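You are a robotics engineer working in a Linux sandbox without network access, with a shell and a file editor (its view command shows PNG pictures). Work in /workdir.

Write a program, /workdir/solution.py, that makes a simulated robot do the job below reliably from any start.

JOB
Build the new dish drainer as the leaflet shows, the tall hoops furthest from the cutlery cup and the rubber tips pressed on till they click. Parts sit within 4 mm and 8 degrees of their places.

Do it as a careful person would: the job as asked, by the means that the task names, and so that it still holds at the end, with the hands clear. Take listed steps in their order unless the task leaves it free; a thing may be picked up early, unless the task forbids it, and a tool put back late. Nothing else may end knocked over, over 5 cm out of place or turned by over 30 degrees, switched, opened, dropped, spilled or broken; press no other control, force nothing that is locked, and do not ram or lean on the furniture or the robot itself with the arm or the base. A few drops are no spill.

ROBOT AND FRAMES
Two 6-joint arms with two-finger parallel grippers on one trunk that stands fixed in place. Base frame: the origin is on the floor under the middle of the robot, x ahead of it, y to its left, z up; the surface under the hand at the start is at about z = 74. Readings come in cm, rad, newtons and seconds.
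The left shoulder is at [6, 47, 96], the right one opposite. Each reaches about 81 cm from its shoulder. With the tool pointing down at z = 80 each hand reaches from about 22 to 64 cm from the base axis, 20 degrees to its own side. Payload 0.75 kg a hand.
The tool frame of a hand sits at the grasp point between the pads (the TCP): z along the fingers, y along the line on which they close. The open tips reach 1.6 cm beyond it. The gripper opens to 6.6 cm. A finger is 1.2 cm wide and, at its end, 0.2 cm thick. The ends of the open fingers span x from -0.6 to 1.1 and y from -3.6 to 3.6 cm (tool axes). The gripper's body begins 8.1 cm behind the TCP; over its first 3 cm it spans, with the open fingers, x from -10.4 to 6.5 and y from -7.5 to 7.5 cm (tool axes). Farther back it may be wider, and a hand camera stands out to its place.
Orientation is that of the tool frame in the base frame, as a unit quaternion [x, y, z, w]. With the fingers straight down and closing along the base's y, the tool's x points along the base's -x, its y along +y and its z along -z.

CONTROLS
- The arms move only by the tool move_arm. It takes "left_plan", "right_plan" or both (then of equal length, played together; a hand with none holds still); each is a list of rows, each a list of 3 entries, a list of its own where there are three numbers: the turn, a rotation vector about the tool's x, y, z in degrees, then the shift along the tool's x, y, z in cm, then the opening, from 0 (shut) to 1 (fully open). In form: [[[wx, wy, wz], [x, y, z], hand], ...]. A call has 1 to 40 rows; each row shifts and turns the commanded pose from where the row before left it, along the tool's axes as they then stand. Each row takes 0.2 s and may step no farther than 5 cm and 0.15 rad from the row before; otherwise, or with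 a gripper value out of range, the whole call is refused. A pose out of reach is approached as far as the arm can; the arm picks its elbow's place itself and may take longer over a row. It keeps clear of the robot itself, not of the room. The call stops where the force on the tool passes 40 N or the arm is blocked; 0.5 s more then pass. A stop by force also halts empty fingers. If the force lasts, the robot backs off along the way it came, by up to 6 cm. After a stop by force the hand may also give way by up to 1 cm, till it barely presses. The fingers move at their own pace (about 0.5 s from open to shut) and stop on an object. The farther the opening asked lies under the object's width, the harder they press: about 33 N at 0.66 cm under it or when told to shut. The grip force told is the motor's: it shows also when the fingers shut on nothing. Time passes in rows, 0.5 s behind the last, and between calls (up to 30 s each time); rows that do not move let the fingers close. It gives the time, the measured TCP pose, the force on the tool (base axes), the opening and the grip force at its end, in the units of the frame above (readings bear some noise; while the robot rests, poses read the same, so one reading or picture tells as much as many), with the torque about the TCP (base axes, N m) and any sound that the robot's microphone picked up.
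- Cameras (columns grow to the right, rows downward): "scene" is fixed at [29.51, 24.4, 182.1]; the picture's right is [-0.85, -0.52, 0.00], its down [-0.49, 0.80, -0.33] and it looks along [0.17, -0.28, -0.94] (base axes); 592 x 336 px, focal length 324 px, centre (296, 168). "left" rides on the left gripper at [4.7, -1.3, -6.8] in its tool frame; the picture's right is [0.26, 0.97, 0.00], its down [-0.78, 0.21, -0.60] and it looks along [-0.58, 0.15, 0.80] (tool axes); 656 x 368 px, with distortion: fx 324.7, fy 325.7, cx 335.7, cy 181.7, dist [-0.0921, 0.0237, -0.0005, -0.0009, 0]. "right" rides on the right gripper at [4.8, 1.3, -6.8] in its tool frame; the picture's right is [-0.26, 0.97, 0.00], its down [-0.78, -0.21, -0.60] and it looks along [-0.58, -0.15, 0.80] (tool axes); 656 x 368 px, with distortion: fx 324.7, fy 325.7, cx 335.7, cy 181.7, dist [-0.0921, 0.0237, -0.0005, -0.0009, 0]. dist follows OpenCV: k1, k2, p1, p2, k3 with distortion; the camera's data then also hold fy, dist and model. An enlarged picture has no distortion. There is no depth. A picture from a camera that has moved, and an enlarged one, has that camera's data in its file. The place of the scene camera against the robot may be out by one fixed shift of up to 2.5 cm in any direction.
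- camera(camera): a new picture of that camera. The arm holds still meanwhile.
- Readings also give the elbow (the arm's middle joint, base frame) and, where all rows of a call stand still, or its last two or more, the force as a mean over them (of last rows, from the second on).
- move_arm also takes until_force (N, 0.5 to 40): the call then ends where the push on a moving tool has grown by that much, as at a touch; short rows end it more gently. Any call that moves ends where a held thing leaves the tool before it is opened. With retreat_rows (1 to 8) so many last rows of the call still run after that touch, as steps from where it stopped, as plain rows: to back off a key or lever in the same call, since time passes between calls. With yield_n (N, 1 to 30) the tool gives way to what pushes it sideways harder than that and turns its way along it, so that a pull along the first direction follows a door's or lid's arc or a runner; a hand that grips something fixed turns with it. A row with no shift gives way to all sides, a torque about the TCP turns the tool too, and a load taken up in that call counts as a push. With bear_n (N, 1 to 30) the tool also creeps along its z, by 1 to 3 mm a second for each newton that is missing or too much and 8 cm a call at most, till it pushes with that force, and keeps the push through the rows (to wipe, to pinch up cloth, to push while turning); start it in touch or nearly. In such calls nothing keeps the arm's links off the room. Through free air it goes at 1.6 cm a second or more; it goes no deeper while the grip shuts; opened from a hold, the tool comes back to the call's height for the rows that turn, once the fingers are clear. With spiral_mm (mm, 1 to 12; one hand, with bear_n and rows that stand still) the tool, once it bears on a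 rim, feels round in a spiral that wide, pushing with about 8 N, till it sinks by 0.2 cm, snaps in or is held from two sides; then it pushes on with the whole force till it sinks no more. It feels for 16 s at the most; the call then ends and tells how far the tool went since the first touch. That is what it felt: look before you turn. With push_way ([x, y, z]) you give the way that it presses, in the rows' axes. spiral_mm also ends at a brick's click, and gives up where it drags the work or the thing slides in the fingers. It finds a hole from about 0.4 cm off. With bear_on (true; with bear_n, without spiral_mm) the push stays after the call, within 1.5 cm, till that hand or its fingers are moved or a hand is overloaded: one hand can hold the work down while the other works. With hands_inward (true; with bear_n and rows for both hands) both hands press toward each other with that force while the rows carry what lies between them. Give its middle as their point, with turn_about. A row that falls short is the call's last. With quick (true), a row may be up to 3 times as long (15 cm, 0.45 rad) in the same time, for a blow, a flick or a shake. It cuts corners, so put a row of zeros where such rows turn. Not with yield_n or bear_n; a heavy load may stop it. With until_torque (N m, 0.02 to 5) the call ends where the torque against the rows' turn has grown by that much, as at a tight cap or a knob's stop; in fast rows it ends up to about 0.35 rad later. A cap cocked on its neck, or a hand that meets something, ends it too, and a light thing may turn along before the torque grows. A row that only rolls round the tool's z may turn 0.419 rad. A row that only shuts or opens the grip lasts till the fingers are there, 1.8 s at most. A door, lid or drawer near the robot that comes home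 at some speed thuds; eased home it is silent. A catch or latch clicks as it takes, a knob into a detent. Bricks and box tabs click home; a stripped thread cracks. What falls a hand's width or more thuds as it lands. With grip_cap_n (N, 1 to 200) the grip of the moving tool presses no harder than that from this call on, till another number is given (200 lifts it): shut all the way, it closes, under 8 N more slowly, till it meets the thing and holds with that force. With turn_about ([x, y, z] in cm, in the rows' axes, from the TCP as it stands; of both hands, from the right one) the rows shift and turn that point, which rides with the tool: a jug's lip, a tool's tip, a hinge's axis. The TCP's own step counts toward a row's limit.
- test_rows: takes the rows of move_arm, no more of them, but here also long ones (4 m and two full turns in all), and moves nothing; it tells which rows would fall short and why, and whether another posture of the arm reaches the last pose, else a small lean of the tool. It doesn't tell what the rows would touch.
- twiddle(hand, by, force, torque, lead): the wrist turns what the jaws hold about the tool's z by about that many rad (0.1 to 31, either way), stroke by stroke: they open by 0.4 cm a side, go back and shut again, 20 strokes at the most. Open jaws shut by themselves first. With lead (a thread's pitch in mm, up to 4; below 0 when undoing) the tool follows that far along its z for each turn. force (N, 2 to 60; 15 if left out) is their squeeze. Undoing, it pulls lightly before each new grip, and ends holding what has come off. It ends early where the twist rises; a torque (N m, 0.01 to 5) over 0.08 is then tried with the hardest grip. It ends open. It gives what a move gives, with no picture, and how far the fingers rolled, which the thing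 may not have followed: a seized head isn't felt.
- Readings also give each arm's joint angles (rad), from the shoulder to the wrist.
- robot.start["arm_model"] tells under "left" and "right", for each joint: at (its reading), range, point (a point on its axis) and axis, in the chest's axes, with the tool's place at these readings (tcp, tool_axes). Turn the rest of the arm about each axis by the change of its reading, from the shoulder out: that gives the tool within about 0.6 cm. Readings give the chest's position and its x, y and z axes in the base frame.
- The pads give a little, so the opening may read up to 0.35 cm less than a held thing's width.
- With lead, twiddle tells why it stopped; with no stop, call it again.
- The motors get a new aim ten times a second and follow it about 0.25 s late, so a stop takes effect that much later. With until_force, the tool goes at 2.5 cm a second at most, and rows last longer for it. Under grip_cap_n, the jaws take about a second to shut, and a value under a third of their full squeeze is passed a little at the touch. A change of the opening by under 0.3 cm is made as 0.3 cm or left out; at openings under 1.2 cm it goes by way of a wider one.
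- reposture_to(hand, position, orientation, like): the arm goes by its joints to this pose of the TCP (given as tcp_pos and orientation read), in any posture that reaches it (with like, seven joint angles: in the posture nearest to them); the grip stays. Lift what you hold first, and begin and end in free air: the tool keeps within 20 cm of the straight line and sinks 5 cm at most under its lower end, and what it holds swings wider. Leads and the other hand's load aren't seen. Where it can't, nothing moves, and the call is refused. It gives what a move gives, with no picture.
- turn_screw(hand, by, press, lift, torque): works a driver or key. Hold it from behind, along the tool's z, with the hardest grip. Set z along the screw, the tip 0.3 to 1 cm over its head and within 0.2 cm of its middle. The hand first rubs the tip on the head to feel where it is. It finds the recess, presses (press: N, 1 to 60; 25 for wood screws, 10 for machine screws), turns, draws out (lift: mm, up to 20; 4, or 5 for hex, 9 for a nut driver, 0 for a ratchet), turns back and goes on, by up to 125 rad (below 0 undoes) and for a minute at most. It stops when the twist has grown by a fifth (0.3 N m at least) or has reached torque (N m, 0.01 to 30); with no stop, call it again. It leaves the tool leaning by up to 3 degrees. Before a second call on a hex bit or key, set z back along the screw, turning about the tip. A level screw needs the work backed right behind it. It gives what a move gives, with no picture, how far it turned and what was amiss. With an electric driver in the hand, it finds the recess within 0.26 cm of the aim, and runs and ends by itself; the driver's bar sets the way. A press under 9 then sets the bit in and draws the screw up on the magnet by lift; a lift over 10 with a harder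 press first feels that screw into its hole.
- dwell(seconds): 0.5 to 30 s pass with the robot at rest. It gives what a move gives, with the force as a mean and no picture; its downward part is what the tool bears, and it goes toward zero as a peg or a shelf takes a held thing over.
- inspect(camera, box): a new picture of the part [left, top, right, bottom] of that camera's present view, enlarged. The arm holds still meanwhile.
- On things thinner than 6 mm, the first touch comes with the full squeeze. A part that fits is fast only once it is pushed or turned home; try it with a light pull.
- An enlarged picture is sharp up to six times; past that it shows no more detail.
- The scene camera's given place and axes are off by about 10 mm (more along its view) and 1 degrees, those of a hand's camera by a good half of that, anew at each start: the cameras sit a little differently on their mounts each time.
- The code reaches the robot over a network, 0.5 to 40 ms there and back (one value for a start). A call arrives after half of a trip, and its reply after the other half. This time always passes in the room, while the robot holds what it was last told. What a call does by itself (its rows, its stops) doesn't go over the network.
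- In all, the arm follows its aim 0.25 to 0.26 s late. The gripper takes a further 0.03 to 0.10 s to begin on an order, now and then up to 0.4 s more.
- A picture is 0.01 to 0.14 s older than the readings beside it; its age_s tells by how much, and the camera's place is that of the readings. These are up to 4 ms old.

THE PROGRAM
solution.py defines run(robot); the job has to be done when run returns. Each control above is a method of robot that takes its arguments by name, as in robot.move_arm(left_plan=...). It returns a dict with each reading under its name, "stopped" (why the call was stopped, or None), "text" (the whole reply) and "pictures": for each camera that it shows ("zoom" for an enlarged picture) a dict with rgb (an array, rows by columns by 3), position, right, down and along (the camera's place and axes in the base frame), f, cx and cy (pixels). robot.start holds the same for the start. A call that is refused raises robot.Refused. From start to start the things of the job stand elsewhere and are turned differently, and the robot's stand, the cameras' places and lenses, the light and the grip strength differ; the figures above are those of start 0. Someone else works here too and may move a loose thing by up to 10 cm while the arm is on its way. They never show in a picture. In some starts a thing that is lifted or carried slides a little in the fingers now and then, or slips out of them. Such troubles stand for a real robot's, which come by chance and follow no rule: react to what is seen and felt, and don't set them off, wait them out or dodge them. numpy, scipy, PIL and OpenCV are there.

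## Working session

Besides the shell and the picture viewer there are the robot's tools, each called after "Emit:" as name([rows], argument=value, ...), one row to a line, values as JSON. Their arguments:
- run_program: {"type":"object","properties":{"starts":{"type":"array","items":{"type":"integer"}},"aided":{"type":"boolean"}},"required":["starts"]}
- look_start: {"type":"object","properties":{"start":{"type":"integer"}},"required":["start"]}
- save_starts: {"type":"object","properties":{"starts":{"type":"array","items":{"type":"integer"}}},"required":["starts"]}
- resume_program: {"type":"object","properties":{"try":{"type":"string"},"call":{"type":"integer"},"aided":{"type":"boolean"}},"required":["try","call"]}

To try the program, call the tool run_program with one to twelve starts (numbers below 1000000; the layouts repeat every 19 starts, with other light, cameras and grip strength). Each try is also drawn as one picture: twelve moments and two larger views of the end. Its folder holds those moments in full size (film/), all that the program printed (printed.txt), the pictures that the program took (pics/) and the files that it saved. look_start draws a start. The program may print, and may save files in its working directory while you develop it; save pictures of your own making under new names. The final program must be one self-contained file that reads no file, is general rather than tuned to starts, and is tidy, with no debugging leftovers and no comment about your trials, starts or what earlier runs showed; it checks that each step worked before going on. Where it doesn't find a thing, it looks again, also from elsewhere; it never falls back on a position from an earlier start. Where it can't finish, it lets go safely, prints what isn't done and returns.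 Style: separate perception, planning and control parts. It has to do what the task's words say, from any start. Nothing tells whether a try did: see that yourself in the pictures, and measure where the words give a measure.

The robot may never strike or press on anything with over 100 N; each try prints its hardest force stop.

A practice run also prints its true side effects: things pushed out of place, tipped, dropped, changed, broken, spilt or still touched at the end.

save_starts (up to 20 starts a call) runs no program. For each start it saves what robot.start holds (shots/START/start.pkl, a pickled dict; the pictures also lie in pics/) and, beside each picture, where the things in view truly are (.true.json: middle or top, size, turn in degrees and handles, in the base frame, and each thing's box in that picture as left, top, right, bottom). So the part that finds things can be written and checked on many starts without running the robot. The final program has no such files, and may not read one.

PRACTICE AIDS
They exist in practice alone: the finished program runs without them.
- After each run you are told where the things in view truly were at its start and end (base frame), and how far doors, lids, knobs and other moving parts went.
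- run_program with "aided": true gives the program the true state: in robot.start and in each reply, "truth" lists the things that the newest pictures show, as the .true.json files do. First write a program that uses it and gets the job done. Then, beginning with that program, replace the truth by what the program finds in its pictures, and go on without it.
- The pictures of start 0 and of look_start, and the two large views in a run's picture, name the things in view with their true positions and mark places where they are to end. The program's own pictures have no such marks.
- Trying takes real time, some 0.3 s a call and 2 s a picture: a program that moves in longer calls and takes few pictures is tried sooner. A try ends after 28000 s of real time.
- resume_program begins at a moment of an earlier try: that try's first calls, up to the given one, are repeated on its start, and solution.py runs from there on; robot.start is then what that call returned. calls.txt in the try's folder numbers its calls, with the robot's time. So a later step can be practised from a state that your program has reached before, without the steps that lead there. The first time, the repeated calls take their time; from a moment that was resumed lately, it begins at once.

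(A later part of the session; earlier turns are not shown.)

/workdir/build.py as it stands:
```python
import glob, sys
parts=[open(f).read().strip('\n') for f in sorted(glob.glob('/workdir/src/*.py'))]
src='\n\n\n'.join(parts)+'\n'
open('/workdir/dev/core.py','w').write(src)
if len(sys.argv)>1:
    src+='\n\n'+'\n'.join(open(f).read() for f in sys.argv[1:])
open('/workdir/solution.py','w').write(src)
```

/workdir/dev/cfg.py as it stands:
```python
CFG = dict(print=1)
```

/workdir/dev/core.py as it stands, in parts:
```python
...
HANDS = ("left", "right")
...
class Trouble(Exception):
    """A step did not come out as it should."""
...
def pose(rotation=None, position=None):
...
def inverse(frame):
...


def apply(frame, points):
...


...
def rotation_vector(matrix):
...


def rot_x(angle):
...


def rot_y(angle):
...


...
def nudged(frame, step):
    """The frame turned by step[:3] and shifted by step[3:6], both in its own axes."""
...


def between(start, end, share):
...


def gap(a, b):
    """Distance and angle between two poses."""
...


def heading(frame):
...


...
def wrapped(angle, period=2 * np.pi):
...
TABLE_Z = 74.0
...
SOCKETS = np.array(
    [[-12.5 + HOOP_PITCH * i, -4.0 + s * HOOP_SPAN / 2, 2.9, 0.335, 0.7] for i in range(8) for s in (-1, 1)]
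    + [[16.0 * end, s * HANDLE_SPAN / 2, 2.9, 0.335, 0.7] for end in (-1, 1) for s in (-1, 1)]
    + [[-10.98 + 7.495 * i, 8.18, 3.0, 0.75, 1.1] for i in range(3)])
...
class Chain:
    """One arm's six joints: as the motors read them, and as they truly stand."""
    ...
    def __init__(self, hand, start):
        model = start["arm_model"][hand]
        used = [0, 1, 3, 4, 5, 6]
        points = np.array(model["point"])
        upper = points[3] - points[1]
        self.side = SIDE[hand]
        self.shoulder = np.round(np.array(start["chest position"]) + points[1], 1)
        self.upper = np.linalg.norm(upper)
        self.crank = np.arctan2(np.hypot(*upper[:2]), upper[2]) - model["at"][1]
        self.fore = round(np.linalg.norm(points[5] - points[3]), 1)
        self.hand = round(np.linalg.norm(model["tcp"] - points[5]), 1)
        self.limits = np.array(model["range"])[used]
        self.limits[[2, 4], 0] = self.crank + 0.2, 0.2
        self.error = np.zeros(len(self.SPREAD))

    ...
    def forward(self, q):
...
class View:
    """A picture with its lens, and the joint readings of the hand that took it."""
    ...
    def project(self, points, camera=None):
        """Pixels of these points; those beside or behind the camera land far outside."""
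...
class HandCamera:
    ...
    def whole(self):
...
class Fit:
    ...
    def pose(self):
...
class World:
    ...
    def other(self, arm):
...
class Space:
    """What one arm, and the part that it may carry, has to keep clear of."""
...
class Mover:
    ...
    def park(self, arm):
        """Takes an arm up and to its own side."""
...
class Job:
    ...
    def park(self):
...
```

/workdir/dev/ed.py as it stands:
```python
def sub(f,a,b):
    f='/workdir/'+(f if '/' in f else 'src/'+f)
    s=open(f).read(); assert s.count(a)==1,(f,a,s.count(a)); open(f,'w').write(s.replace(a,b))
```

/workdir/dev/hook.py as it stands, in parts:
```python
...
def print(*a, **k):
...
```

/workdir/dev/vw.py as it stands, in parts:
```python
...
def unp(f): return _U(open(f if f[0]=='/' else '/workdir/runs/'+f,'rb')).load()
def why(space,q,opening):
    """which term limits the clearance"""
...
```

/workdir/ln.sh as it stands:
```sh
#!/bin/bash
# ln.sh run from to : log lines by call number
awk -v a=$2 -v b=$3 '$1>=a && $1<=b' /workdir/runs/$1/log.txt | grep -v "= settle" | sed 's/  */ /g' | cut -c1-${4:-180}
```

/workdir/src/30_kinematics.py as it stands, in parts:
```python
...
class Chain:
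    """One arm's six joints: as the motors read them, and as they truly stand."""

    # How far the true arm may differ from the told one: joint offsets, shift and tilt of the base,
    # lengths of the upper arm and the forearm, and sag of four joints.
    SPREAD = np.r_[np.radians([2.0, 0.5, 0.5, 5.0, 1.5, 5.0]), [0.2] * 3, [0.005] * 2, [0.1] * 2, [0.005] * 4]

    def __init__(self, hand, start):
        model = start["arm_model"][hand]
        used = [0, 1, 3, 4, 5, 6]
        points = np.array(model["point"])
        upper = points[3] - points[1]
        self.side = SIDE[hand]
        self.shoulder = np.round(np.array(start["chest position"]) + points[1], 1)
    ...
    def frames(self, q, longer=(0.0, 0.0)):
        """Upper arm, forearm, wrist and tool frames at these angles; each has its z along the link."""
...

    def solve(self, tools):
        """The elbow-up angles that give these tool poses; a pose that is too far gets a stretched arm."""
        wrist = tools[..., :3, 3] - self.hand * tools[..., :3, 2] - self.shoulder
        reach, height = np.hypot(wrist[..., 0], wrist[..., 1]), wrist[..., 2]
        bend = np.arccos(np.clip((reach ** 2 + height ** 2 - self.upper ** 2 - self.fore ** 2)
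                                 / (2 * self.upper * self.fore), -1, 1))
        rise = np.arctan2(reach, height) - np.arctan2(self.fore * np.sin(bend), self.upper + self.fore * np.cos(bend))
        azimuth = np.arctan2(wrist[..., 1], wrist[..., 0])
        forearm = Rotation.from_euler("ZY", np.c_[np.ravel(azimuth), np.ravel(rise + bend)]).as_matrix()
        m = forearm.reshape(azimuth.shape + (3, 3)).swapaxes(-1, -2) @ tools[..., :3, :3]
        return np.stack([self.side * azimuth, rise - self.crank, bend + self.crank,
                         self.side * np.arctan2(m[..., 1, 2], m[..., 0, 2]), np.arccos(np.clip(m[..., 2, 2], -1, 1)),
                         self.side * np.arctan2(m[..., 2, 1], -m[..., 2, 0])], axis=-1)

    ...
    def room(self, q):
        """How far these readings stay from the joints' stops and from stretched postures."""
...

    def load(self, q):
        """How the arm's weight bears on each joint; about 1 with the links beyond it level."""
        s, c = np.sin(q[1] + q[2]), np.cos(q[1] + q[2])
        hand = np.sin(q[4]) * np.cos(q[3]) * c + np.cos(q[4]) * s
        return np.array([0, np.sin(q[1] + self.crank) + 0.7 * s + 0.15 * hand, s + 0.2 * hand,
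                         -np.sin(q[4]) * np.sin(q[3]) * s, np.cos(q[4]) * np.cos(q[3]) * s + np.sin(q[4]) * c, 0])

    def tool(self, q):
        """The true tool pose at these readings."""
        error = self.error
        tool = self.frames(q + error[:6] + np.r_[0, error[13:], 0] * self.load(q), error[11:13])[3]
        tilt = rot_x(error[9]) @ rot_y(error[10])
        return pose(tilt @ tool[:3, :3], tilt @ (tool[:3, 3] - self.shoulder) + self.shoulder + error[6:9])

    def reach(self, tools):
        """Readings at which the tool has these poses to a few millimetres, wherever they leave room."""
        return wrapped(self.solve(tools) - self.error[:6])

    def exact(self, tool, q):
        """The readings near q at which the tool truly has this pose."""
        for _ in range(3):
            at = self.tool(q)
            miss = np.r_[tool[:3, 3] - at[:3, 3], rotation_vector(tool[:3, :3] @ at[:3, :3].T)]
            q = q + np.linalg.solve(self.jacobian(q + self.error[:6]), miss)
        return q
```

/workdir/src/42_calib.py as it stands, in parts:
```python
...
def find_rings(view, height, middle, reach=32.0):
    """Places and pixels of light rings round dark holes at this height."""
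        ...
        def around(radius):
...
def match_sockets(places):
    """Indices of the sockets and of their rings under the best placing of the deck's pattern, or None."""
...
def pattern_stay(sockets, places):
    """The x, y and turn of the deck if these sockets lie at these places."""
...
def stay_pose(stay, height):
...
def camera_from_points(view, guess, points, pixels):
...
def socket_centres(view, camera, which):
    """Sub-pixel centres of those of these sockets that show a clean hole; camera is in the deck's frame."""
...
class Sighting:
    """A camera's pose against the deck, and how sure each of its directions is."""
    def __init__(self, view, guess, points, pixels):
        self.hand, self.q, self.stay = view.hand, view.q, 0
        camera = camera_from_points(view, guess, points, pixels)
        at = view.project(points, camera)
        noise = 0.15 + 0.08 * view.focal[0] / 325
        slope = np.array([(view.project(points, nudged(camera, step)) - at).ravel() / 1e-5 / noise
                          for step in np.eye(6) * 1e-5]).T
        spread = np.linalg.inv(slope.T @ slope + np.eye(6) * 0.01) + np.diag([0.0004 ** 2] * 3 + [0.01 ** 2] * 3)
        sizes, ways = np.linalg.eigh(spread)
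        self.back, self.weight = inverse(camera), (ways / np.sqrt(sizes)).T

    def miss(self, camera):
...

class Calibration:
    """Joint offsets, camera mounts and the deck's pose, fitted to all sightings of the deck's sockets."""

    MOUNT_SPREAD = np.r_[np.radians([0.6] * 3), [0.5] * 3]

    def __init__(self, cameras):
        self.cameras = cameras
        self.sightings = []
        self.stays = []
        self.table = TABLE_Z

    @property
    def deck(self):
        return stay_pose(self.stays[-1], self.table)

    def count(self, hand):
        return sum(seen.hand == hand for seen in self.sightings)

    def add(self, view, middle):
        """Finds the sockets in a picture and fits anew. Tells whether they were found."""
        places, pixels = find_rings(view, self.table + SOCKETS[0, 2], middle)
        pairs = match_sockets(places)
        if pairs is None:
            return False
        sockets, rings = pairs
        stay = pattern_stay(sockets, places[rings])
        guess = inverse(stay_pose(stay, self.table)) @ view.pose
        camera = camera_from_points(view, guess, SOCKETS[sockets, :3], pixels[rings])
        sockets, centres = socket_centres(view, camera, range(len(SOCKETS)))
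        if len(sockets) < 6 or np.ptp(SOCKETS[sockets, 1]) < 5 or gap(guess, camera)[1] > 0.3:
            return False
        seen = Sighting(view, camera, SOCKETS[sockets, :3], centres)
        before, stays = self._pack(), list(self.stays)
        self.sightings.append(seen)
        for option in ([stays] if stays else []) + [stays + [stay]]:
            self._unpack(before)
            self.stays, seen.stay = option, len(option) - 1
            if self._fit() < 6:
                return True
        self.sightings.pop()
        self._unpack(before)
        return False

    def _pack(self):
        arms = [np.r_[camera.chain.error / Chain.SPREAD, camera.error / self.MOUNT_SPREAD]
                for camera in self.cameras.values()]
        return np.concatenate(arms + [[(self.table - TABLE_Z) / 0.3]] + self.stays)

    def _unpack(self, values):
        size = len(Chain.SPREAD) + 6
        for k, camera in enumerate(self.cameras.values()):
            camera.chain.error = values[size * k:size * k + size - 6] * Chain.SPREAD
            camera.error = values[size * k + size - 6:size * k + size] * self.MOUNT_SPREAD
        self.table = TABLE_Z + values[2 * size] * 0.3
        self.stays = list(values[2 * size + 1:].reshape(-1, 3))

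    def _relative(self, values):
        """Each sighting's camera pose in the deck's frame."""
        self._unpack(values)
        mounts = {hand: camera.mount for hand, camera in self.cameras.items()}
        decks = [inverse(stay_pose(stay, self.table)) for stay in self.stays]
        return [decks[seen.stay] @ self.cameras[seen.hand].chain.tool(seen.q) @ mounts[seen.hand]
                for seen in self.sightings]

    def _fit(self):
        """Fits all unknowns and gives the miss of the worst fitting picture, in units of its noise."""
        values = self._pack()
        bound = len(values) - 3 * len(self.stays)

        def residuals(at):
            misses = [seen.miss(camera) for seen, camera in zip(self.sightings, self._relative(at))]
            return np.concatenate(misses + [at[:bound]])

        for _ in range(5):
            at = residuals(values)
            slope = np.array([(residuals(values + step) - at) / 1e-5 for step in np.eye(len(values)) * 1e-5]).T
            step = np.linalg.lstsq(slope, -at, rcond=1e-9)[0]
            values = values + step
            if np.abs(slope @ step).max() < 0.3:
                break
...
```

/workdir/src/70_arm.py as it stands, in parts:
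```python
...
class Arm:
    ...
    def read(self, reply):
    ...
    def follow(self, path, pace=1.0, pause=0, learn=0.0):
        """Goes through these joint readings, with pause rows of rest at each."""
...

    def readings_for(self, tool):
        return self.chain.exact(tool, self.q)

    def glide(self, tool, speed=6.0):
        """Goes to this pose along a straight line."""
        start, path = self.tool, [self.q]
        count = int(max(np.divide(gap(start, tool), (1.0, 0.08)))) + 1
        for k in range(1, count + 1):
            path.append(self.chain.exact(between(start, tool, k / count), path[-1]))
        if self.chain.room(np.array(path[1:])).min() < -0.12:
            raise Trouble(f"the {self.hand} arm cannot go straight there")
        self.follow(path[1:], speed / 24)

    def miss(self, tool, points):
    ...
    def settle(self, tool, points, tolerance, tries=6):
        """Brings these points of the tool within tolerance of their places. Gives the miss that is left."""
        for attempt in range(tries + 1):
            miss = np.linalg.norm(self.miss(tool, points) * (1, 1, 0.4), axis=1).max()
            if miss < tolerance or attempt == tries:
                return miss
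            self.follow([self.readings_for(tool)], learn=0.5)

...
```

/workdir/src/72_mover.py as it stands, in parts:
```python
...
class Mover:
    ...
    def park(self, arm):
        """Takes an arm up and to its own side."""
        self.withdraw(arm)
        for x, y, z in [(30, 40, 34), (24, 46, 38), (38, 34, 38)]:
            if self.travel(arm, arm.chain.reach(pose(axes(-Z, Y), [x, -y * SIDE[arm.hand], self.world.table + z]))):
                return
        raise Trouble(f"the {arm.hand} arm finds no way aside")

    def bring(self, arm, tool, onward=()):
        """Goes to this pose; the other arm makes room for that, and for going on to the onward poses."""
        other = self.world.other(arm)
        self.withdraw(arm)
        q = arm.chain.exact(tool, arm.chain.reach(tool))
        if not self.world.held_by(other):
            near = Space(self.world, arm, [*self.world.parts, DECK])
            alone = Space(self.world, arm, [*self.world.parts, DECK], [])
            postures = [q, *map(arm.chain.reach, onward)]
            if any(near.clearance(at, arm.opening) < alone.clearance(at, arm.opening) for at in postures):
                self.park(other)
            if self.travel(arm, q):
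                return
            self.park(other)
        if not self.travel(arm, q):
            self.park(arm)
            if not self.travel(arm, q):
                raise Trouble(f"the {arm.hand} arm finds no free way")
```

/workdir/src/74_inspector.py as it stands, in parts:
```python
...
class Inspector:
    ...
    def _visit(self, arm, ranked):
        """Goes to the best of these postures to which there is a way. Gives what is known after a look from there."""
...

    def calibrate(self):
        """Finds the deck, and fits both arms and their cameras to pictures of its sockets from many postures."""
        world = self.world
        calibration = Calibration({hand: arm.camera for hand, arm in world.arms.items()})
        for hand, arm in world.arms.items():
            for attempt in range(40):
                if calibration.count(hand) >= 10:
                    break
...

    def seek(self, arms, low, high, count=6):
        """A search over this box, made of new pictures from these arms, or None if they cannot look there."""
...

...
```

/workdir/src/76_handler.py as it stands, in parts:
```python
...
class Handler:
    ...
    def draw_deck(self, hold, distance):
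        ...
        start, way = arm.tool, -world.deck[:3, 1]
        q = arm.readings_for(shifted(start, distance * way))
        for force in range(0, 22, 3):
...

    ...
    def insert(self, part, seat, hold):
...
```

```bash
cd /workdir
python3 - <<'E'
import sys; sys.path.insert(0,'dev')
from ed import sub
# --- kinematics
sub('30_kinematics.py',"[0.2] * 3, [0.005] * 2, [0.1] * 2","[0.35] * 3, [0.008] * 2, [0.1] * 2")
sub('30_kinematics.py','''    def solve(self, tools):
        """The elbow-up angles that give these tool poses; a pose that is too far gets a stretched arm."""
        wrist = tools[..., :3, 3] - self.hand * tools[..., :3, 2] - self.shoulder
        reach, height = np.hypot(wrist[..., 0], wrist[..., 1]), wrist[..., 2]
        bend = np.arccos(np.clip((reach ** 2 + height ** 2 - self.upper ** 2 - self.fore ** 2)
                                 / (2 * self.upper * self.fore), -1, 1))
        rise = np.arctan2(reach, height) - np.arctan2(self.fore * np.sin(bend), self.upper + self.fore * np.cos(bend))
''','''    def solve(self, tools, longer=(0.0, 0.0)):
        """The elbow-up angles that give these tool poses; a pose that is too far gets a stretched arm."""
        upper, fore = self.upper + longer[0], self.fore + longer[1]
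        wrist = tools[..., :3, 3] - self.hand * tools[..., :3, 2] - self.shoulder
        reach, height = np.hypot(wrist[..., 0], wrist[..., 1]), wrist[..., 2]
        bend = np.arccos(np.clip((reach ** 2 + height ** 2 - upper ** 2 - fore ** 2) / (2 * upper * fore), -1, 1))
        rise = np.arctan2(reach, height) - np.arctan2(fore * np.sin(bend), upper + fore * np.cos(bend))
''')
s=open('src/30_kinematics.py').read()
s=s[:s.index('    def load(self, q):')]+'''    def load(self, q):
        """How the arm's weight bears on each joint; about 1 with the links beyond it level."""
        _, shoulder, elbow, roll, wrist, _ = q.T
        s, c = np.sin(shoulder + elbow), np.cos(shoulder + elbow)
        hand = np.sin(wrist) * np.cos(roll) * c + np.cos(wrist) * s
        return np.array([0 * s, np.sin(shoulder + self.crank) + 0.7 * s + 0.15 * hand, s + 0.2 * hand,
                         -np.sin(wrist) * np.sin(roll) * s, np.cos(wrist) * np.cos(roll) * s + np.sin(wrist) * c, 0 * s]).T

    def _base(self):
        """How the arm's true base stands against the told one."""
        tilt = rot_x(self.error[9]) @ rot_y(self.error[10])
        return pose(tilt, self.shoulder + self.error[6:9] - tilt @ self.shoulder)

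    def _sag(self, q):
        return np.array([0, *self.error[13:], 0]) * self.load(q)

    def tool(self, q):
        """The true tool pose at these readings."""
        return self._base() @ self.frames(q + self.error[:6] + self._sag(q), self.error[11:13])[3]

    def reach(self, tools):
        """The readings at which the tool truly has these poses, wherever they leave room."""
        q = self.solve(inverse(self._base()) @ tools, self.error[11:13]) - self.error[:6]
        return wrapped(q - self._sag(q))
'''
open('src/30_kinematics.py','w').write(s)
sub('70_arm.py','''    def readings_for(self, tool):
        return self.chain.exact(tool, self.q)

''','')
sub('70_arm.py','''        start, path = self.tool, [self.q]
        count = int(max(np.divide(gap(start, tool), (1.0, 0.08)))) + 1
        for k in range(1, count + 1):
            path.append(self.chain.exact(between(start, tool, k / count), path[-1]))
        if self.chain.room(np.array(path[1:])).min() < -0.12:
            raise Trouble(f"the {self.hand} arm cannot go straight there")
        self.follow(path[1:], speed / 24)
''','''        start = self.tool
        count = int(max(np.divide(gap(start, tool), (1.0, 0.08)))) + 1
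        path = self.chain.reach(np.array([between(start, tool, (k + 1) / count) for k in range(count)]))
        if self.chain.room(path).min() < -0.12 or abs(np.diff([self.q, *path], axis=0)).max() > 1:
            raise Trouble(f"the {self.hand} arm cannot go straight there")
        self.follow(path, speed / 24)
''')
sub('70_arm.py','self.follow([self.readings_for(tool)], learn=0.5)','self.follow([self.chain.reach(tool)], learn=0.5)')
sub('72_mover.py','q = arm.chain.exact(tool, arm.chain.reach(tool))','q = arm.chain.reach(tool)')
s=open('src/76_handler.py').read().replace('arm.readings_for(','arm.chain.reach('); open('src/76_handler.py','w').write(s)
E
grep -n "exact\|readings_for" src/*.py dev/hook.py; python3 - <<'E'
import pickle
d=pickle.load(open('/workdir/shots/1/start.pkl','rb')); print(d['arm_model']['left']['range'])
E
```

```text
[[-3.05433, 3.05433], [-1.81514, 1.22173], [0.0, 0.0], [0.03491, 3.10669], [-3.05433, 3.05433], [-1.8326, 2.19911], [-3.05433, 3.05433]]
```

```bash
cd /workdir; python3 - <<'E'
import sys; sys.path.insert(0,'dev')
from ed import sub
s=open('src/42_calib.py').read()
s=s[:s.index('class Calibration:')]+'''class Calibration:
    """The arms' errors, the cameras' mounts and the deck's pose, fitted to sightings of the deck's sockets."""

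    MOUNT_SPREAD = np.r_[np.radians([0.6] * 3), [0.5] * 3]

    def __init__(self, cameras):
        self.cameras = cameras
        self.sightings, self.misfits = [], 0
        self.stay, self.table = None, TABLE_Z

    @property
    def deck(self):
        return stay_pose(self.stay, self.table)

    def count(self, hand):
        return sum(seen.hand == hand for seen in self.sightings)

    def add(self, view, middle):
        """Finds the sockets in a picture and fits anew. Tells whether they were found."""
        places, pixels = find_rings(view, self.table + SOCKETS[0, 2], middle)
        pairs = match_sockets(places)
        if pairs is None:
            return False
        sockets, rings = pairs
        stay = pattern_stay(sockets, places[rings])
        guess = inverse(stay_pose(stay, self.table)) @ view.pose
        camera = camera_from_points(view, guess, SOCKETS[sockets, :3], pixels[rings])
        sockets, centres = socket_centres(view, camera, range(len(SOCKETS)))
        if len(sockets) < 6 or np.ptp(SOCKETS[sockets, 1]) < 5 or gap(guess, camera)[1] > 0.3:
            return False
        self.stay = self.stay if self.sightings else stay
        return self._take(Sighting(view, camera, SOCKETS[sockets, :3], centres))

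    def _take(self, sighting):
        """Keeps a sighting if it fits the others; those that do not are counted as long as they follow each other."""
        before = self._pack()
        self.sightings.append(sighting)
        self.misfits = 0 if self._fit() < 6 else self.misfits + 1
        if self.misfits:
            self.sightings.pop()
            self._unpack(before)
        return not self.misfits

    def _pack(self):
        arms = [np.r_[camera.chain.error / Chain.SPREAD, camera.error / self.MOUNT_SPREAD]
                for camera in self.cameras.values()]
        return np.concatenate([*arms, [(self.table - TABLE_Z) / 0.3], self.stay])

    def _unpack(self, values):
        for camera, own in zip(self.cameras.values(), np.split(values[:-4], 2)):
            camera.chain.error, camera.error = own[:-6] * Chain.SPREAD, own[-6:] * self.MOUNT_SPREAD
        self.table, self.stay = TABLE_Z + values[-4] * 0.3, values[-3:]

    def _residuals(self, values):
        self._unpack(values)
        mounts, deck = {hand: camera.mount for hand, camera in self.cameras.items()}, inverse(self.deck)
        return np.concatenate([seen.miss(deck @ self.cameras[seen.hand].chain.tool(seen.q) @ mounts[seen.hand])
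                               for seen in self.sightings] + [values[:-3]])

    def _fit(self):
        """Fits all unknowns and gives the miss of the worst fitting picture or unknown, in units of its spread."""
        values = self._pack()
        for _ in range(5):
            at = self._residuals(values)
            slope = np.array([(self._residuals(values + step) - at) / 1e-5 for step in np.eye(len(values)) * 1e-5]).T
            step = np.linalg.lstsq(slope, -at, rcond=1e-9)[0]
            values = values + step
            if np.abs(slope @ step).max() < 0.5:
                break
        misses, unknowns = np.split(self._residuals(values), [6 * len(self.sightings)])
        return max(np.abs(unknowns).max() * 1.2, np.linalg.norm(misses.reshape(-1, 6), axis=1).max())
'''
open('src/42_calib.py','w').write(s)
sub('42_calib.py','self.hand, self.q, self.stay = view.hand, view.q, 0','self.hand, self.q = view.hand, view.q')
sub('42_calib.py','[0.0004 ** 2] * 3 + [0.01 ** 2] * 3','[0.001 ** 2] * 3 + [0.025 ** 2] * 3')
s=open('src/74_inspector.py').read()
a=s.index('    def calibrate(self):'); b=s.index('    def seek(self')
s=s[:a]+'''    def _sight_deck(self, calibration, arm, count):
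        """Takes pictures till the arm has so many sightings of the deck. Tells whether they all fit together."""
        world = self.world
        for attempt in range(45):
            if calibration.count(arm.hand) >= count or calibration.misfits >= 3:
                break
            found = bool(calibration.sightings) and attempt % 8 < 7
            middle = calibration.deck[:3, 3] if found else np.array([46, 0, world.table])
            steepest, scatter = (1.0, 6) if found else (0.6, 3 + attempt / 2)
            postures = self.sights.around(arm, middle + [-2, 0, 2], (21, 35), steepest, 10, scatter)
            if self._visit(arm, [(q, True) for q in itertools.islice(postures, 5)]):
                if calibration.add(arm.camera.whole(), middle):
                    world.table, world.deck = calibration.table, calibration.deck
        self.mover.park(arm)
        return calibration.misfits < 3 and calibration.count(arm.hand) >= count / 2

    def calibrate(self):
        """Finds the deck, and fits both arms and their cameras to pictures of it. Begins anew if it is moved meanwhile."""
        world = self.world
        for _ in range(4):
            calibration = Calibration({hand: arm.camera for hand, arm in world.arms.items()})
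            done = all(self._sight_deck(calibration, world.arms[hand], count)
                       for hand, count in [("left", 10), ("right", 16), ("left", 16)])
            if world.leaflet is None and len(calibration.sightings) > 2:
                world.leaflet = world.deck
            if done:
                return
        raise Trouble("the deck was not found")

'''+s[b:]
open('src/74_inspector.py','w').write(s)
E
python3 build.py; cd dev; cat > t.py <<'E'
from vw import *
import time
R=pickle.load(open('cal27.pkl','rb'))
class Cam: 
    @property
    def mount(s): return nudged(s.told_mount,s.error)
rnd=np.random.default_rng(0)
for st in R:
  for N in (10,16,24):
    E=[];W=[];E2=[]
    for rep in range(3):
        cams={}
        for h in HANDS:
            c=cams[h]=Cam(); c.chain=copy.deepcopy(R[st]['chain'][h]); c.chain.error=np.zeros(17); c.error=np.zeros(6); f,ce,di,c.told_mount=R[st]['lens'][h]
            c.v=View.__new__(View); c.v.focal,c.v.centre,c.v.dist,c.v.hand=f,ce,di,h
        cal=Calibration(cams); d=R[st]['deck']; cal.stay=np.array([d[0,3],d[1,3],heading(d)]); rest=[]; t=time.time()
        for h in HANDS:
            S=[x for x in R[st]['S'] if x['hand']==h]; S=[S[i] for i in rnd.permutation(len(S))]; rest+=S[N:]
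            for x in S[:N]:
                v=cams[h].v; v.q=x['q']; cal.sightings.append(Sighting(v,x['cam'],SOCKETS[x['s'],:3],x['c']))
        cal._fit(); W.append(cal._fit())
        for x in rest:
            c=cams[x['hand']]; cam=inverse(cal.deck)@c.chain.tool(x['q'])@c.mount; P=SOCKETS[x['s'],:3]
            for out,Q in ((E,P),(E2,P+8*Z)):
                Q=Q.mean(0); a=apply(inverse(cam),Q); b=apply(inverse(x['cam']),Q); out.append(np.linalg.norm(a[:2]/a[2]-b[:2]/b[2])*a[2])
    print(st,N,np.percentile(E,[50,90,99]).round(3).tolist(),np.percentile(E2,[50,90,99]).round(3).tolist(),np.round(W,1),'%.1fs'%(time.time()-t))
ch=R[15]['chain']['left']; q=np.array([x['q'] for x in R[15]['S']]); print(abs(ch.reach(np.array([ch.tool(a) for a in q]))-q).max())
E
python3 t.py
```

```text
1 10 [0.037, 0.081, 0.14] [0.04, 0.084, 0.161] [3.5 2.7 3.6] 0.3s
1 16 [0.033, 0.074, 0.138] [0.035, 0.075, 0.144] [3.8 3.3 3.5] 0.5s
1 24 [0.029, 0.065, 0.134] [0.033, 0.076, 0.146] [4.5 4.1 4.6] 0.6s
7 10 [0.033, 0.066, 0.098] [0.038, 0.075, 0.133] [2.1 2.3 3.3] 0.3s
7 16 [0.03, 0.054, 0.081] [0.036, 0.067, 0.108] [3.6 2.7 3.8] 0.5s
7 24 [0.025, 0.052, 0.083] [0.031, 0.062, 0.138] [2.5 3.7 2.8] 0.7s
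9 10 [0.023, 0.041, 0.061] [0.029, 0.058, 0.088] [1.9 2.3 2.1] 0.3s
9 16 [0.02, 0.034, 0.061] [0.027, 0.052, 0.08] [1.9 2.1 3.2] 0.5s
9 24 [0.019, 0.035, 0.056] [0.028, 0.055, 0.077] [3.  1.8 2.6] 0.7s
15 10 [0.043, 0.084, 0.12] [0.046, 0.087, 0.123] [2.3 2.5 2.9] 0.3s
15 16 [0.034, 0.074, 0.106] [0.042, 0.075, 0.097] [2.7 2.8 2.7] 0.5s
15 24 [0.036, 0.07, 0.1] [0.041, 0.073, 0.097] [3.3 3.  3.3] 0.7s
2.5512039255826124e-05
```

```bash
cd /workdir/dev; cat > t.py <<'E'
from vw import *
R=pickle.load(open('cal27.pkl','rb'))
class Cam: 
    @property
    def mount(s): return nudged(s.told_mount,s.error)
import matplotlib; matplotlib.use('Agg'); import matplotlib.pyplot as plt
E
python3 -c "import matplotlib" 2>&1; cat > t.py <<'E'
from vw import *
R=pickle.load(open('cal27.pkl','rb'))
class Cam: 
    @property
    def mount(s): return nudged(s.told_mount,s.error)
for st in R:
    cams={}
    for h in HANDS:
        c=cams[h]=Cam(); c.chain=copy.deepcopy(R[st]['chain'][h]); c.error=np.zeros(6); f,ce,di,c.told_mount=R[st]['lens'][h]
        c.v=View.__new__(View); c.v.focal,c.v.centre,c.v.dist,c.v.hand=f,ce,di,h
    cal=Calibration(cams); d=R[st]['deck']; cal.stay=np.array([d[0,3],d[1,3],heading(d)])
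    for x in R[st]['S']:
        v=cams[x['hand']].v; v.q=x['q']; cal.sightings.append(Sighting(v,x['cam'],SOCKETS[x['s'],:3],x['c']))
    cal._fit(); cal._fit()
    for h in HANDS:
        c=cams[h]; tot=0; left=np.zeros(6); D=[]; Q=[]; dq=[]
        for x in R[st]['S']:
            if x['hand']!=h: continue
            def r(q): return (c.v.project(SOCKETS[x['s'],:3],inverse(cal.deck)@c.chain.tool(q)@c.mount)-c.v.project(SOCKETS[x['s'],:3],x['cam'])).ravel()
            r0=r(x['q']); J=np.array([(r(x['q']+e*1e-4)-r0)/1e-4 for e in np.eye(6)]).T
            s=-(J.T@r0)/np.sum(J*J,0); tot+=r0@r0; left+=np.sum((r0[:,None]+J*s)**2,0)
            D.append(-np.linalg.solve(J.T@J/.3**2+np.eye(6)/.002**2,J.T@r0/.3**2)); Q.append(x['q']); dq.append(x['qr']-x['q'])
        D=np.array(D);Q=np.array(Q);dq=np.array(dq)
        print(st,h,'left share',left/tot,'std',D.std(0)*1000,'read-cam',dq.std(0)*1000,'corr',np.array([np.corrcoef(D[:,j],dq[:,j])[0,1] for j in range(6)]))
E
python3 t.py
```

```text
Traceback (most recent call last):
  File "<string>", line 1, in <module>
    import matplotlib
ModuleNotFoundError: No module named 'matplotlib'
1 left left share [0.65 0.49 0.49 0.56 0.52 0.61] std [0.37 0.44 0.42 0.73 0.52 0.79] read-cam [1.24 2.37 4.94 4.77 3.41 5.64] corr [-0.22 -0.17  0.19  0.1   0.31 -0.1 ]
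1 right left share [0.53 0.59 0.6  0.58 0.5  0.68] std [0.36 0.51 0.31 0.64 0.63 0.73] read-cam [0.89 2.85 5.51 5.25 4.94 5.2 ] corr [ 0.28  0.15 -0.03  0.07 -0.08  0.09]
7 left left share [0.54 0.6  0.6  0.48 0.64 0.76] std [0.38 0.47 0.34 0.44 0.5  0.47] read-cam [1.25 2.79 4.93 3.79 4.08 4.36] corr [-0.24 -0.07  0.19  0.12  0.15  0.04]
7 right left share [0.65 0.59 0.54 0.65 0.54 0.68] std [0.28 0.4  0.37 0.6  0.45 0.65] read-cam [1.15 2.42 5.25 3.65 3.99 3.96] corr [-0.06 -0.2  -0.14 -0.16  0.2   0.24]
9 left left share [0.56 0.64 0.6  0.6  0.55 0.72] std [0.25 0.37 0.25 0.4  0.36 0.38] read-cam [1.32 2.98 6.04 3.2  3.93 4.06] corr [-0.01  0.12  0.2   0.24 -0.16 -0.11]
9 right left share [0.59 0.74 0.69 0.59 0.63 0.78] std [0.36 0.42 0.3  0.46 0.36 0.49] read-cam [0.63 1.37 2.73 1.28 1.21 0.84] corr [ 0.37  0.16  0.1  -0.32  0.14  0.09]
15 left left share [0.6  0.61 0.54 0.53 0.59 0.77] std [0.43 0.53 0.42 0.57 0.67 0.57] read-cam [1.03 2.02 3.96 1.35 1.29 1.29] corr [0.12 0.21 0.09 0.02 0.05 0.02]
15 right left share [0.54 0.56 0.54 0.54 0.54 0.72] std [0.36 0.4  0.39 0.52 0.51 0.64] read-cam [0.9  2.23 4.55 2.42 3.11 2.63] corr [ 0.15  0.22  0.06  0.03  0.2  -0.12]
```

```bash
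cd /workdir/dev; cat > t.py <<'E'
from vw import *
R=pickle.load(open('cal27.pkl','rb'))
np.set_printoptions(precision=1)
S=[x for x in R[1]['S'] if x['hand']=='right'][:24]; ch=R[1]['chain']['right']
for x in S: print((x['q']-x['qr'])*1000,'cart %.2f %.1f'%(gap(ch.tool(x['q']),ch.tool(x['qr']))[0],1000*gap(ch.tool(x['q']),ch.tool(x['qr']))[1]),'aim-q',(x['aim']-x['q'])*1000,'err %.2f'%x['err'],x['q'])
E
python3 t.py
```

```text
[ 1.2 -0.7  1.3 -3.9 -2.1  2. ] cart 0.03 3.1 aim-q [ -8.  -10.9 -14.6  10.7 -12.1  -7.5] err 0.07 [ 1.   0.8  0.9 -0.   0.8  1.8]
[ 2.   3.9 -6.9 -6.2  4.4  0.5] cart 0.05 6.0 aim-q [  3.3 -12.  -20.6   3.8   3.5  -9. ] err 0.06 [ 1.1  0.9  0.7 -0.5  1.1 -2.6]
[ 2.1  1.4 -2.  -9.4  4.3  7. ] cart 0.05 5.2 aim-q [ -8.3 -42.2  12.5  -4.6 -19.    7. ] err 0.05 [ 1.   0.4  1.6 -1.   0.4 -2.3]
[ 0.3  2.2 -4.6 -2.2  3.9  0.9] cart 0.02 3.0 aim-q [ -4.9 -10.2 -19.6   8.2   2.3   8.4] err 0.03 [ 0.5  0.7  1.   0.6  1.1 -0.6]
[ 3.  -1.6  2.  -3.3 -6.6  1.5] cart 0.07 5.4 aim-q [  1.2 -28.1 -10.4   6.4   8.5   5.7] err 0.01 [0.5 0.4 1.6 0.8 0.7 2. ]
[ 1.  -1.8  2.6 -1.5 -3.1  0.2] cart 0.04 2.7 aim-q [  5.5  -4.8 -27.5  -4.1   8.   -3.5] err 0.05 [0.7 0.7 0.9 0.1 1.3 1.3]
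[ 0.4 -0.6  1.7 -0.8 -3.4 -1.1] cart 0.03 3.0 aim-q [  0.6 -10.2 -13.3  -3.   -4.5   8.5] err 0.06 [ 0.9  0.8  0.9 -0.1  0.9  1.3]
[ 1.7  0.8 -0.5 -8.3  1.2  4.3] cart 0.02 5.6 aim-q [  1.7 -11.6 -13.4   8.9  -5.4 -13.1] err 0.05 [ 1.   0.8  0.9 -0.6  0.8 -2.8]
[-0.1  2.3 -5.4  2.6  6.3 -5.1] cart 0.02 4.4 aim-q [  5.1 -41.7   2.1  -0.7  -1.    6.4] err 0.07 [ 1.1  0.5  1.3 -0.5  0.8 -0.1]
[ 0.5  0.3 -0.6  1.6 -0.4 -2.8] cart 0.05 2.5 aim-q [ -2.2 -12.8 -12.8   4.4  -4.8   8.5] err 0.02 [0.6 0.6 1.3 0.8 0.7 0.3]
[ 2.   3.5 -6.9 -8.   5.7  4.5] cart 0.04 6.0 aim-q [  1.7 -13.7 -16.4  13.   -0.4 -10.8] err 0.02 [ 0.7  0.8  0.9 -0.1  0.9 -2. ]
[ 1.7  4.2 -7.2 -4.4  7.3  1.3] cart 0.05 5.6 aim-q [  0.3 -44.5  11.5   6.4 -14.3  -3.2] err 0.12 [ 0.8  0.5  1.2 -0.3  1.  -1.4]
[ 2.3 -2.4  4.7 -5.6 -4.4  1.5] cart 0.04 5.2 aim-q [ -8.9 -16.7  -7.6   7.9  -3.2   3.9] err 0.05 [0.8 0.8 0.6 0.  1.3 2.6]
[ 1.2  3.9 -7.4 -0.5  7.8 -2.3] cart 0.05 5.1 aim-q [  3.6 -41.9   8.1  -2.5 -11.8   2.7] err 0.03 [ 0.9  0.6  1.3 -0.5  0.7 -0.8]
[  2.2   3.   -5.  -10.1   3.4   7.1] cart 0.06 5.5 aim-q [ -7.6 -15.7  -7.8   7.2 -10.3  -5.6] err 0.07 [ 0.8  0.7  1.  -0.2  0.6 -2.7]
[-0.5  3.7 -8.6 -0.   7.4 -2.7] cart 0.06 3.0 aim-q [  2.9 -20.6 -19.    0.6   1.2   6.4] err 0.12 [ 1.   0.7  0.8 -0.4  1.5  0. ]
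[ 1.2  2.4 -4.1 -4.   4.8  2.4] cart 0.04 4.2 aim-q [ -8.6 -38.2   5.9  24.3  -8.8 -22. ] err 0.06 [ 0.7  0.4  1.6  0.1  0.7 -0.8]
[ 2.1 -1.2  2.8 -5.8 -3.6  2.6] cart 0.04 5.0 aim-q [  4.2 -11.9 -18.3   5.6   2.8   4.3] err 0.02 [ 0.9  0.8  0.7 -0.1  1.1  2.6]
[  2.2   1.5  -3.9 -10.3   3.    7.2] cart 0.03 5.9 aim-q [ -6.5 -40.9  -4.5  10.3  -1.   -7.5] err 0.04 [ 0.8  0.8  0.9  0.1  0.7 -2.3]
[ 0.9 -2.   4.   1.1 -4.7 -2.8] cart 0.04 3.3 aim-q [-6.4 -9.5 -2.6 10.5  4.4  2.8] err 0.03 [0.3 0.6 1.2 0.9 1.3 1. ]
[ 0.5 -0.8  1.3 -1.6 -1.3  0.1] cart 0.02 2.0 aim-q [ -0.8 -12.5  -3.1  -2.9  -1.1   2.7] err 0.04 [ 1.1  0.5  1.3 -0.6  1.   1.6]
[-0.   1.2 -3.   0.6  2.5 -3. ] cart 0.03 2.6 aim-q [ -3.4  -9.1 -26.6   6.9   2.4  -5.4] err 0.03 [ 0.9  0.7  1.1 -0.1  0.8  0.3]
[ 1.9  2.7 -4.5 -8.1  2.8  4.4] cart 0.05 5.7 aim-q [  1.8 -15.3 -15.5  11.8   0.2  -6.6] err 0.07 [ 1.   0.7  0.9 -0.3  0.8 -2.6]
[ 0.7  3.8 -7.1 -1.8  7.  -0.7] cart 0.05 4.3 aim-q [ -5.4 -35.4  -3.4   2.6   3.3   6. ] err 0.02 [ 0.9  0.4  1.3 -0.4  1.2 -0.8]
```

```bash
cd /workdir/dev; cat > t.py <<'E'
from vw import *
R=pickle.load(open('cal27.pkl','rb'))
for st in R:
  for h in HANDS:
    S=[x for x in R[st]['S'] if x['hand']==h]; ch=R[st]['chain'][h]
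    A=[ch.forward(x['q']) for x in S]; B=[ch.forward(x['qr']) for x in S]
    def res(p):
        out=[]
        for a,b in zip(A,B):
            d=inverse(a)@nudged(pose(None,ch.shoulder),p[:6])@pose(None,-ch.shoulder)@nudged(b,p[6:]); out.append(np.r_[rotation_vector(d[:3,:3])*1000,d[:3,3]*100])
        return np.ravel(out)
    r=least_squares(res,np.zeros(12)); print(st,h,'before',res(np.zeros(12)).reshape(-1,6).std(0).round(1),'after',r.fun.reshape(-1,6).std(0).round(1),'A',(r.x[:6]*np.repeat([1000,100],3)).round(1),'B',(r.x[6:]*np.repeat([1000,100],3)).round(1))
d=unp('027_start1/cal.pkl'); r=d['job'].world.arms['right'].reply
print({k:v for k,v in r.items() if k not in('text','pictures')})
p=pickle.load(open('/workdir/shots/1/start.pkl','rb')); print({k:v for k,v in p['pictures']['right'].items() if k!='rgb'}); print(p['chest position'],p['chest axes'])
E
python3 t.py
```

```text
1 left before [1.8 1.7 0.9 5.2 4.9 3. ] after [0.6 0.6 0.6 1.4 1.5 1.9] A [ -1.4  -1.5  -0.5  -1.4  -3.5 -18.6] B [-1.8  1.2 -1.3 -4.8  6.2 -5.7]
1 right before [1.7 2.  0.8 2.5 2.8 2. ] after [0.7 0.9 0.6 1.4 1.5 2.2] A [-1.2 -0.8 -0.7 -3.6  5.1  5.3] B [-2.6  1.6 -1.9  0.5 -1.1  3.1]
7 left before [1.6 1.6 0.7 3.  3.1 1.6] after [0.9 0.9 0.6 1.4 1.5 1.8] A [ 0.6 -1.   0.4  0.9 -6.3 -9.3] B [ 1.1  1.8  1.1  2.3  5.4 -5.4]
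7 right before [1.2 1.2 0.7 3.6 2.9 1.8] after [0.7 0.6 0.5 1.4 1.2 1.5] A [ 0.9 -0.7  0.1 -2.8  1.7 -4. ] B [ 1.3  1.8  0.1 -5.6 -3.1  5. ]
9 left before [0.8 0.9 0.7 6.6 6.5 2.5] after [0.5 0.6 0.6 1.6 1.3 2. ] A [ 0.9 -0.2  0.2 -6.9 -0.2 -4.6] B [ 2.  -0.   0.4 -6.6 -1.3 -7.9]
9 right before [0.8 0.8 0.8 3.5 3.9 1.8] after [0.6 0.6 0.7 1.4 1.3 1.7] A [ 0.4 -0.6  0.2  2.5  2.6 -0.2] B [ 1.   1.1 -0.2  3.6 -5.5  2.4]
15 left before [1.  0.9 0.6 5.5 6.  2.4] after [0.7 0.6 0.6 1.4 1.6 1.7] A [ 0.6  0.   0.1  2.7  5.2 -5.8] B [ 1.8  0.1  0.5  4.4 -8.8 -8.5]
15 right before [1.1 0.9 0.6 2.3 2.1 1.8] after [0.6 0.5 0.5 1.4 1.5 1.9] A [ 0.7 -0.   0.3  1.8 -4.1 -0.2] B [ 0.8 -0.6 -0.6  0.3  4.2  2.7]
{'stopped': None, 'clock': 724.5, 'left_tcp_pos': [29.73, 40.71, 108.0], 'left_orientation': [0.013, 1.0, 0.017, 0.002], 'left_contact_force': [-0.1, 0.1, -0.2], 'left_torque': [0.0, -0.01, -0.01], 'left_opening': 6.6, 'left_gripper_force': 0.0, 'left_joint angles': [0.286, -0.372, 0.0, 1.88, -0.033, 1.637, 0.258], 'left_elbow': [0.9, 48.5, 126.09], 'right_tcp_pos': [30.33, -40.07, 108.19], 'right_orientation': [0.004, 1.0, -0.013, 0.008], 'right_contact_force': [7.5, 2.9, 3.9], 'right_torque': [-0.04, -0.14, 0.1], 'right_opening': 6.6, 'right_gripper_force': 0.1, 'right_joint angles': [0.302, -0.353, 0.0, 1.859, -0.03, 1.628, 0.305], 'right_elbow': [1.4, -48.39, 126.2], "right joints allow a turn about the tool's z of": [2.618, -3.316], 'chest position': [0.01, 0.02, 96.01], 'chest axes': [[1.0, 0.0, 0.0], [0.0, 1.0, 0.0], [0.0, 0.0, 1.0]]}
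{'position': array([ 22.98,  -6.88, 111.65]), 'right': array([ 0.25,  0.97, -0.02]), 'down': array([ 0.78, -0.19,  0.59]), 'along': array([ 0.57, -0.17, -0.8 ]), 'f': 324.7, 'cx': 335.7, 'cy': 181.7, 'fy': 325.7, 'dist': array([-0.09,  0.02, -0.  , -0.  ,  0.  ]), 'model': 'radial', 'age_s': 0.093}
[0.01, 0.02, 96.01] [[1.0, 0.0, 0.0], [0.0, 1.0, 0.0], [0.0, 0.0, 1.0]]
```

```bash
cd /workdir; grep -h "!!" runs/02[3-7]_start*/log.txt | grep -v "heard" | cut -c1-520
```

```text
 479  857     !! move_arm None right hand out of reach, approached as far as the arm can: row 12 (row 12: the arm would meet the robot's body; short by 1.3 cm and 0.017 rad) 
 889 1596   !! move_arm stopped in row 5 (right hand): the force on the tool passed its limit at 40 N (the readings are from after the stop) (hand on the other arm); the commanded pose is now the measured one stops so far: 1, the hardest at 40 N | stopped in row 5 (right hand): the force on the tool passed its limit at 40 N (the readings are from after the stop) (hand on the other arm); the commanded pose is now the measured one [[1.234, 1.002, 0.0, 1.058, -1.618, 1.213, -2.353], [0.67, 0.771, 0.0, 1.145, 0.164, 0.
```

```bash
cd /workdir; ./ln.sh 026_start7 470 486 140; sed -n '476,481p' runs/026_start7/calls.txt | cut -c1-300; cd dev; cat > t.py <<'E'
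from vw import *
M=unp('026_start7/moves.pkl'); job=unp([f for f in __import__('glob').glob('/workdir/runs/026_start7/state/06_*')][0]); arm=job.world.arms['right']
for a,b in zip(M,M[1:]):
    pass
last={}
for k,m in enumerate(M):
    if m[0] in last and abs(last[m[0]][6]-m[3]).max()>.1: print(k,m[0],'from',last[m[0]][6],'stopped at',m[3]); q0=last[m[0]][6]; q1=m[3]; break
    last[m[0]]=m
sp=Space(job.world,arm,others=[])
for s in (0,.25,.5,.75,1,1.1,1.2): q=q0+(q1-q0)*s; print(s,q,arm.chain.tool(q)[:3,3],why(sp,q,6.6))
E
python3 t.py
```

```text
 470 844 bear 4 off [-0.15 0.01 -0.35] F [1.0, -1.7, 3.2] turn 0.4
 470 844 = _enter tall hoop[48.23 10.33 76.10 h-1 l0.4] -> True 
 471 845 = _lower tall hoop[48.33 10.08 75.18 h-1 l0.2] -> True 
 479 857 !! move_arm None right hand out of reach, approached as far as the arm can: row 12 (row 12: the arm would meet the robot's body; sh
 479 857 X measure the right arm stopped: out of reach 
 479 857 X at_rest the right arm stopped: out of reach 
 479 857 X insert the right arm stopped: out of reach 
 479 857 PRINT Looking again, as the right arm stopped: out of reach.
 479 857 > recover tall hoop[48.32 10.17 75.23 h-1 l0.0] False
 484 870 = measure left -> fit q0.77 n304 v2 d0.050 step [0.4 0.1 0.5] [ 0.14 0.13 -0. ] 037_measure
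 484 870 = at_rest tall hoop[48.47 10.29 75.23 h-0 l0.4] -> 
 484 870 SEATED tall hoop [ 0.15 0.09 -0. ] lean 0.4 turn 0.5
 484 870 ==== seat 6 low hoop real 451
 484 870 = choose seat low hoop -> low hoop[39.98 45.59 74.16 h-177 l0.5] plan 0.9 l(1.3,0.1,6.4 p21 l14 c0.0) insert l(1.3,0.1,6.4 p21 l14 
 484 870 > pick low hoop[39.98 45.59 74.16 h-177 l0.5] l(1.3,0.1,6.4 p21 l14 c0.0)
476 852.4 s reposture_to
477 854.0 s move_arm
478 854.0 s inspect
479 857.4 s move_arm
480 858.6 s move_arm
481 865.3 s move_arm
352 right from [ 1.34  0.87  1.04 -1.14  1.25 -0.46] stopped at [ 2.06  0.29  1.17 -1.15  1.19 -0.28]
0 [ 1.34  0.87  1.04 -1.14  1.25 -0.46] [35.15  7.64 92.88] {'self': 1.69, 'solid0_3': 3.8, 'link0_thing0/20': 7.8}
0.25 [ 1.52  0.72  1.07 -1.14  1.23 -0.41] [ 24.91  11.61 100.2 ] {'self': 1.92, 'link0_thing0/20': 7.8, 'link0_thing1/20': 7.8}
0.5 [ 1.7   0.58  1.1  -1.15  1.22 -0.37] [ 14.33  12.77 107.38] {'self': 2.13, 'link0_thing0/20': 7.8, 'link0_thing1/20': 7.8}
0.75 [ 1.88  0.44  1.14 -1.15  1.21 -0.33] [  4.24  11.24 114.31] {'self': 2.31, 'link0_thing0/20': 7.8, 'link0_thing1/20': 7.8}
1 [ 2.06  0.29  1.17 -1.15  1.19 -0.28] [ -4.64   7.36 120.86] {'self': 2.48, 'link0_thing0/20': 7.8, 'link0_thing1/20': 7.8}
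1.1 [ 2.13  0.24  1.19 -1.15  1.18 -0.27] [ -7.72   5.25 123.36] {'self': 2.54, 'link0_thing0/20': 7.8, 'link0_thing1/20': 7.8}
1.2 [ 2.2   0.18  1.2  -1.15  1.18 -0.25] [-10.48   2.9  125.77] {'self': 2.6, 'link0_thing0/20': 7.8, 'link0_thing1/20': 7.8}
```

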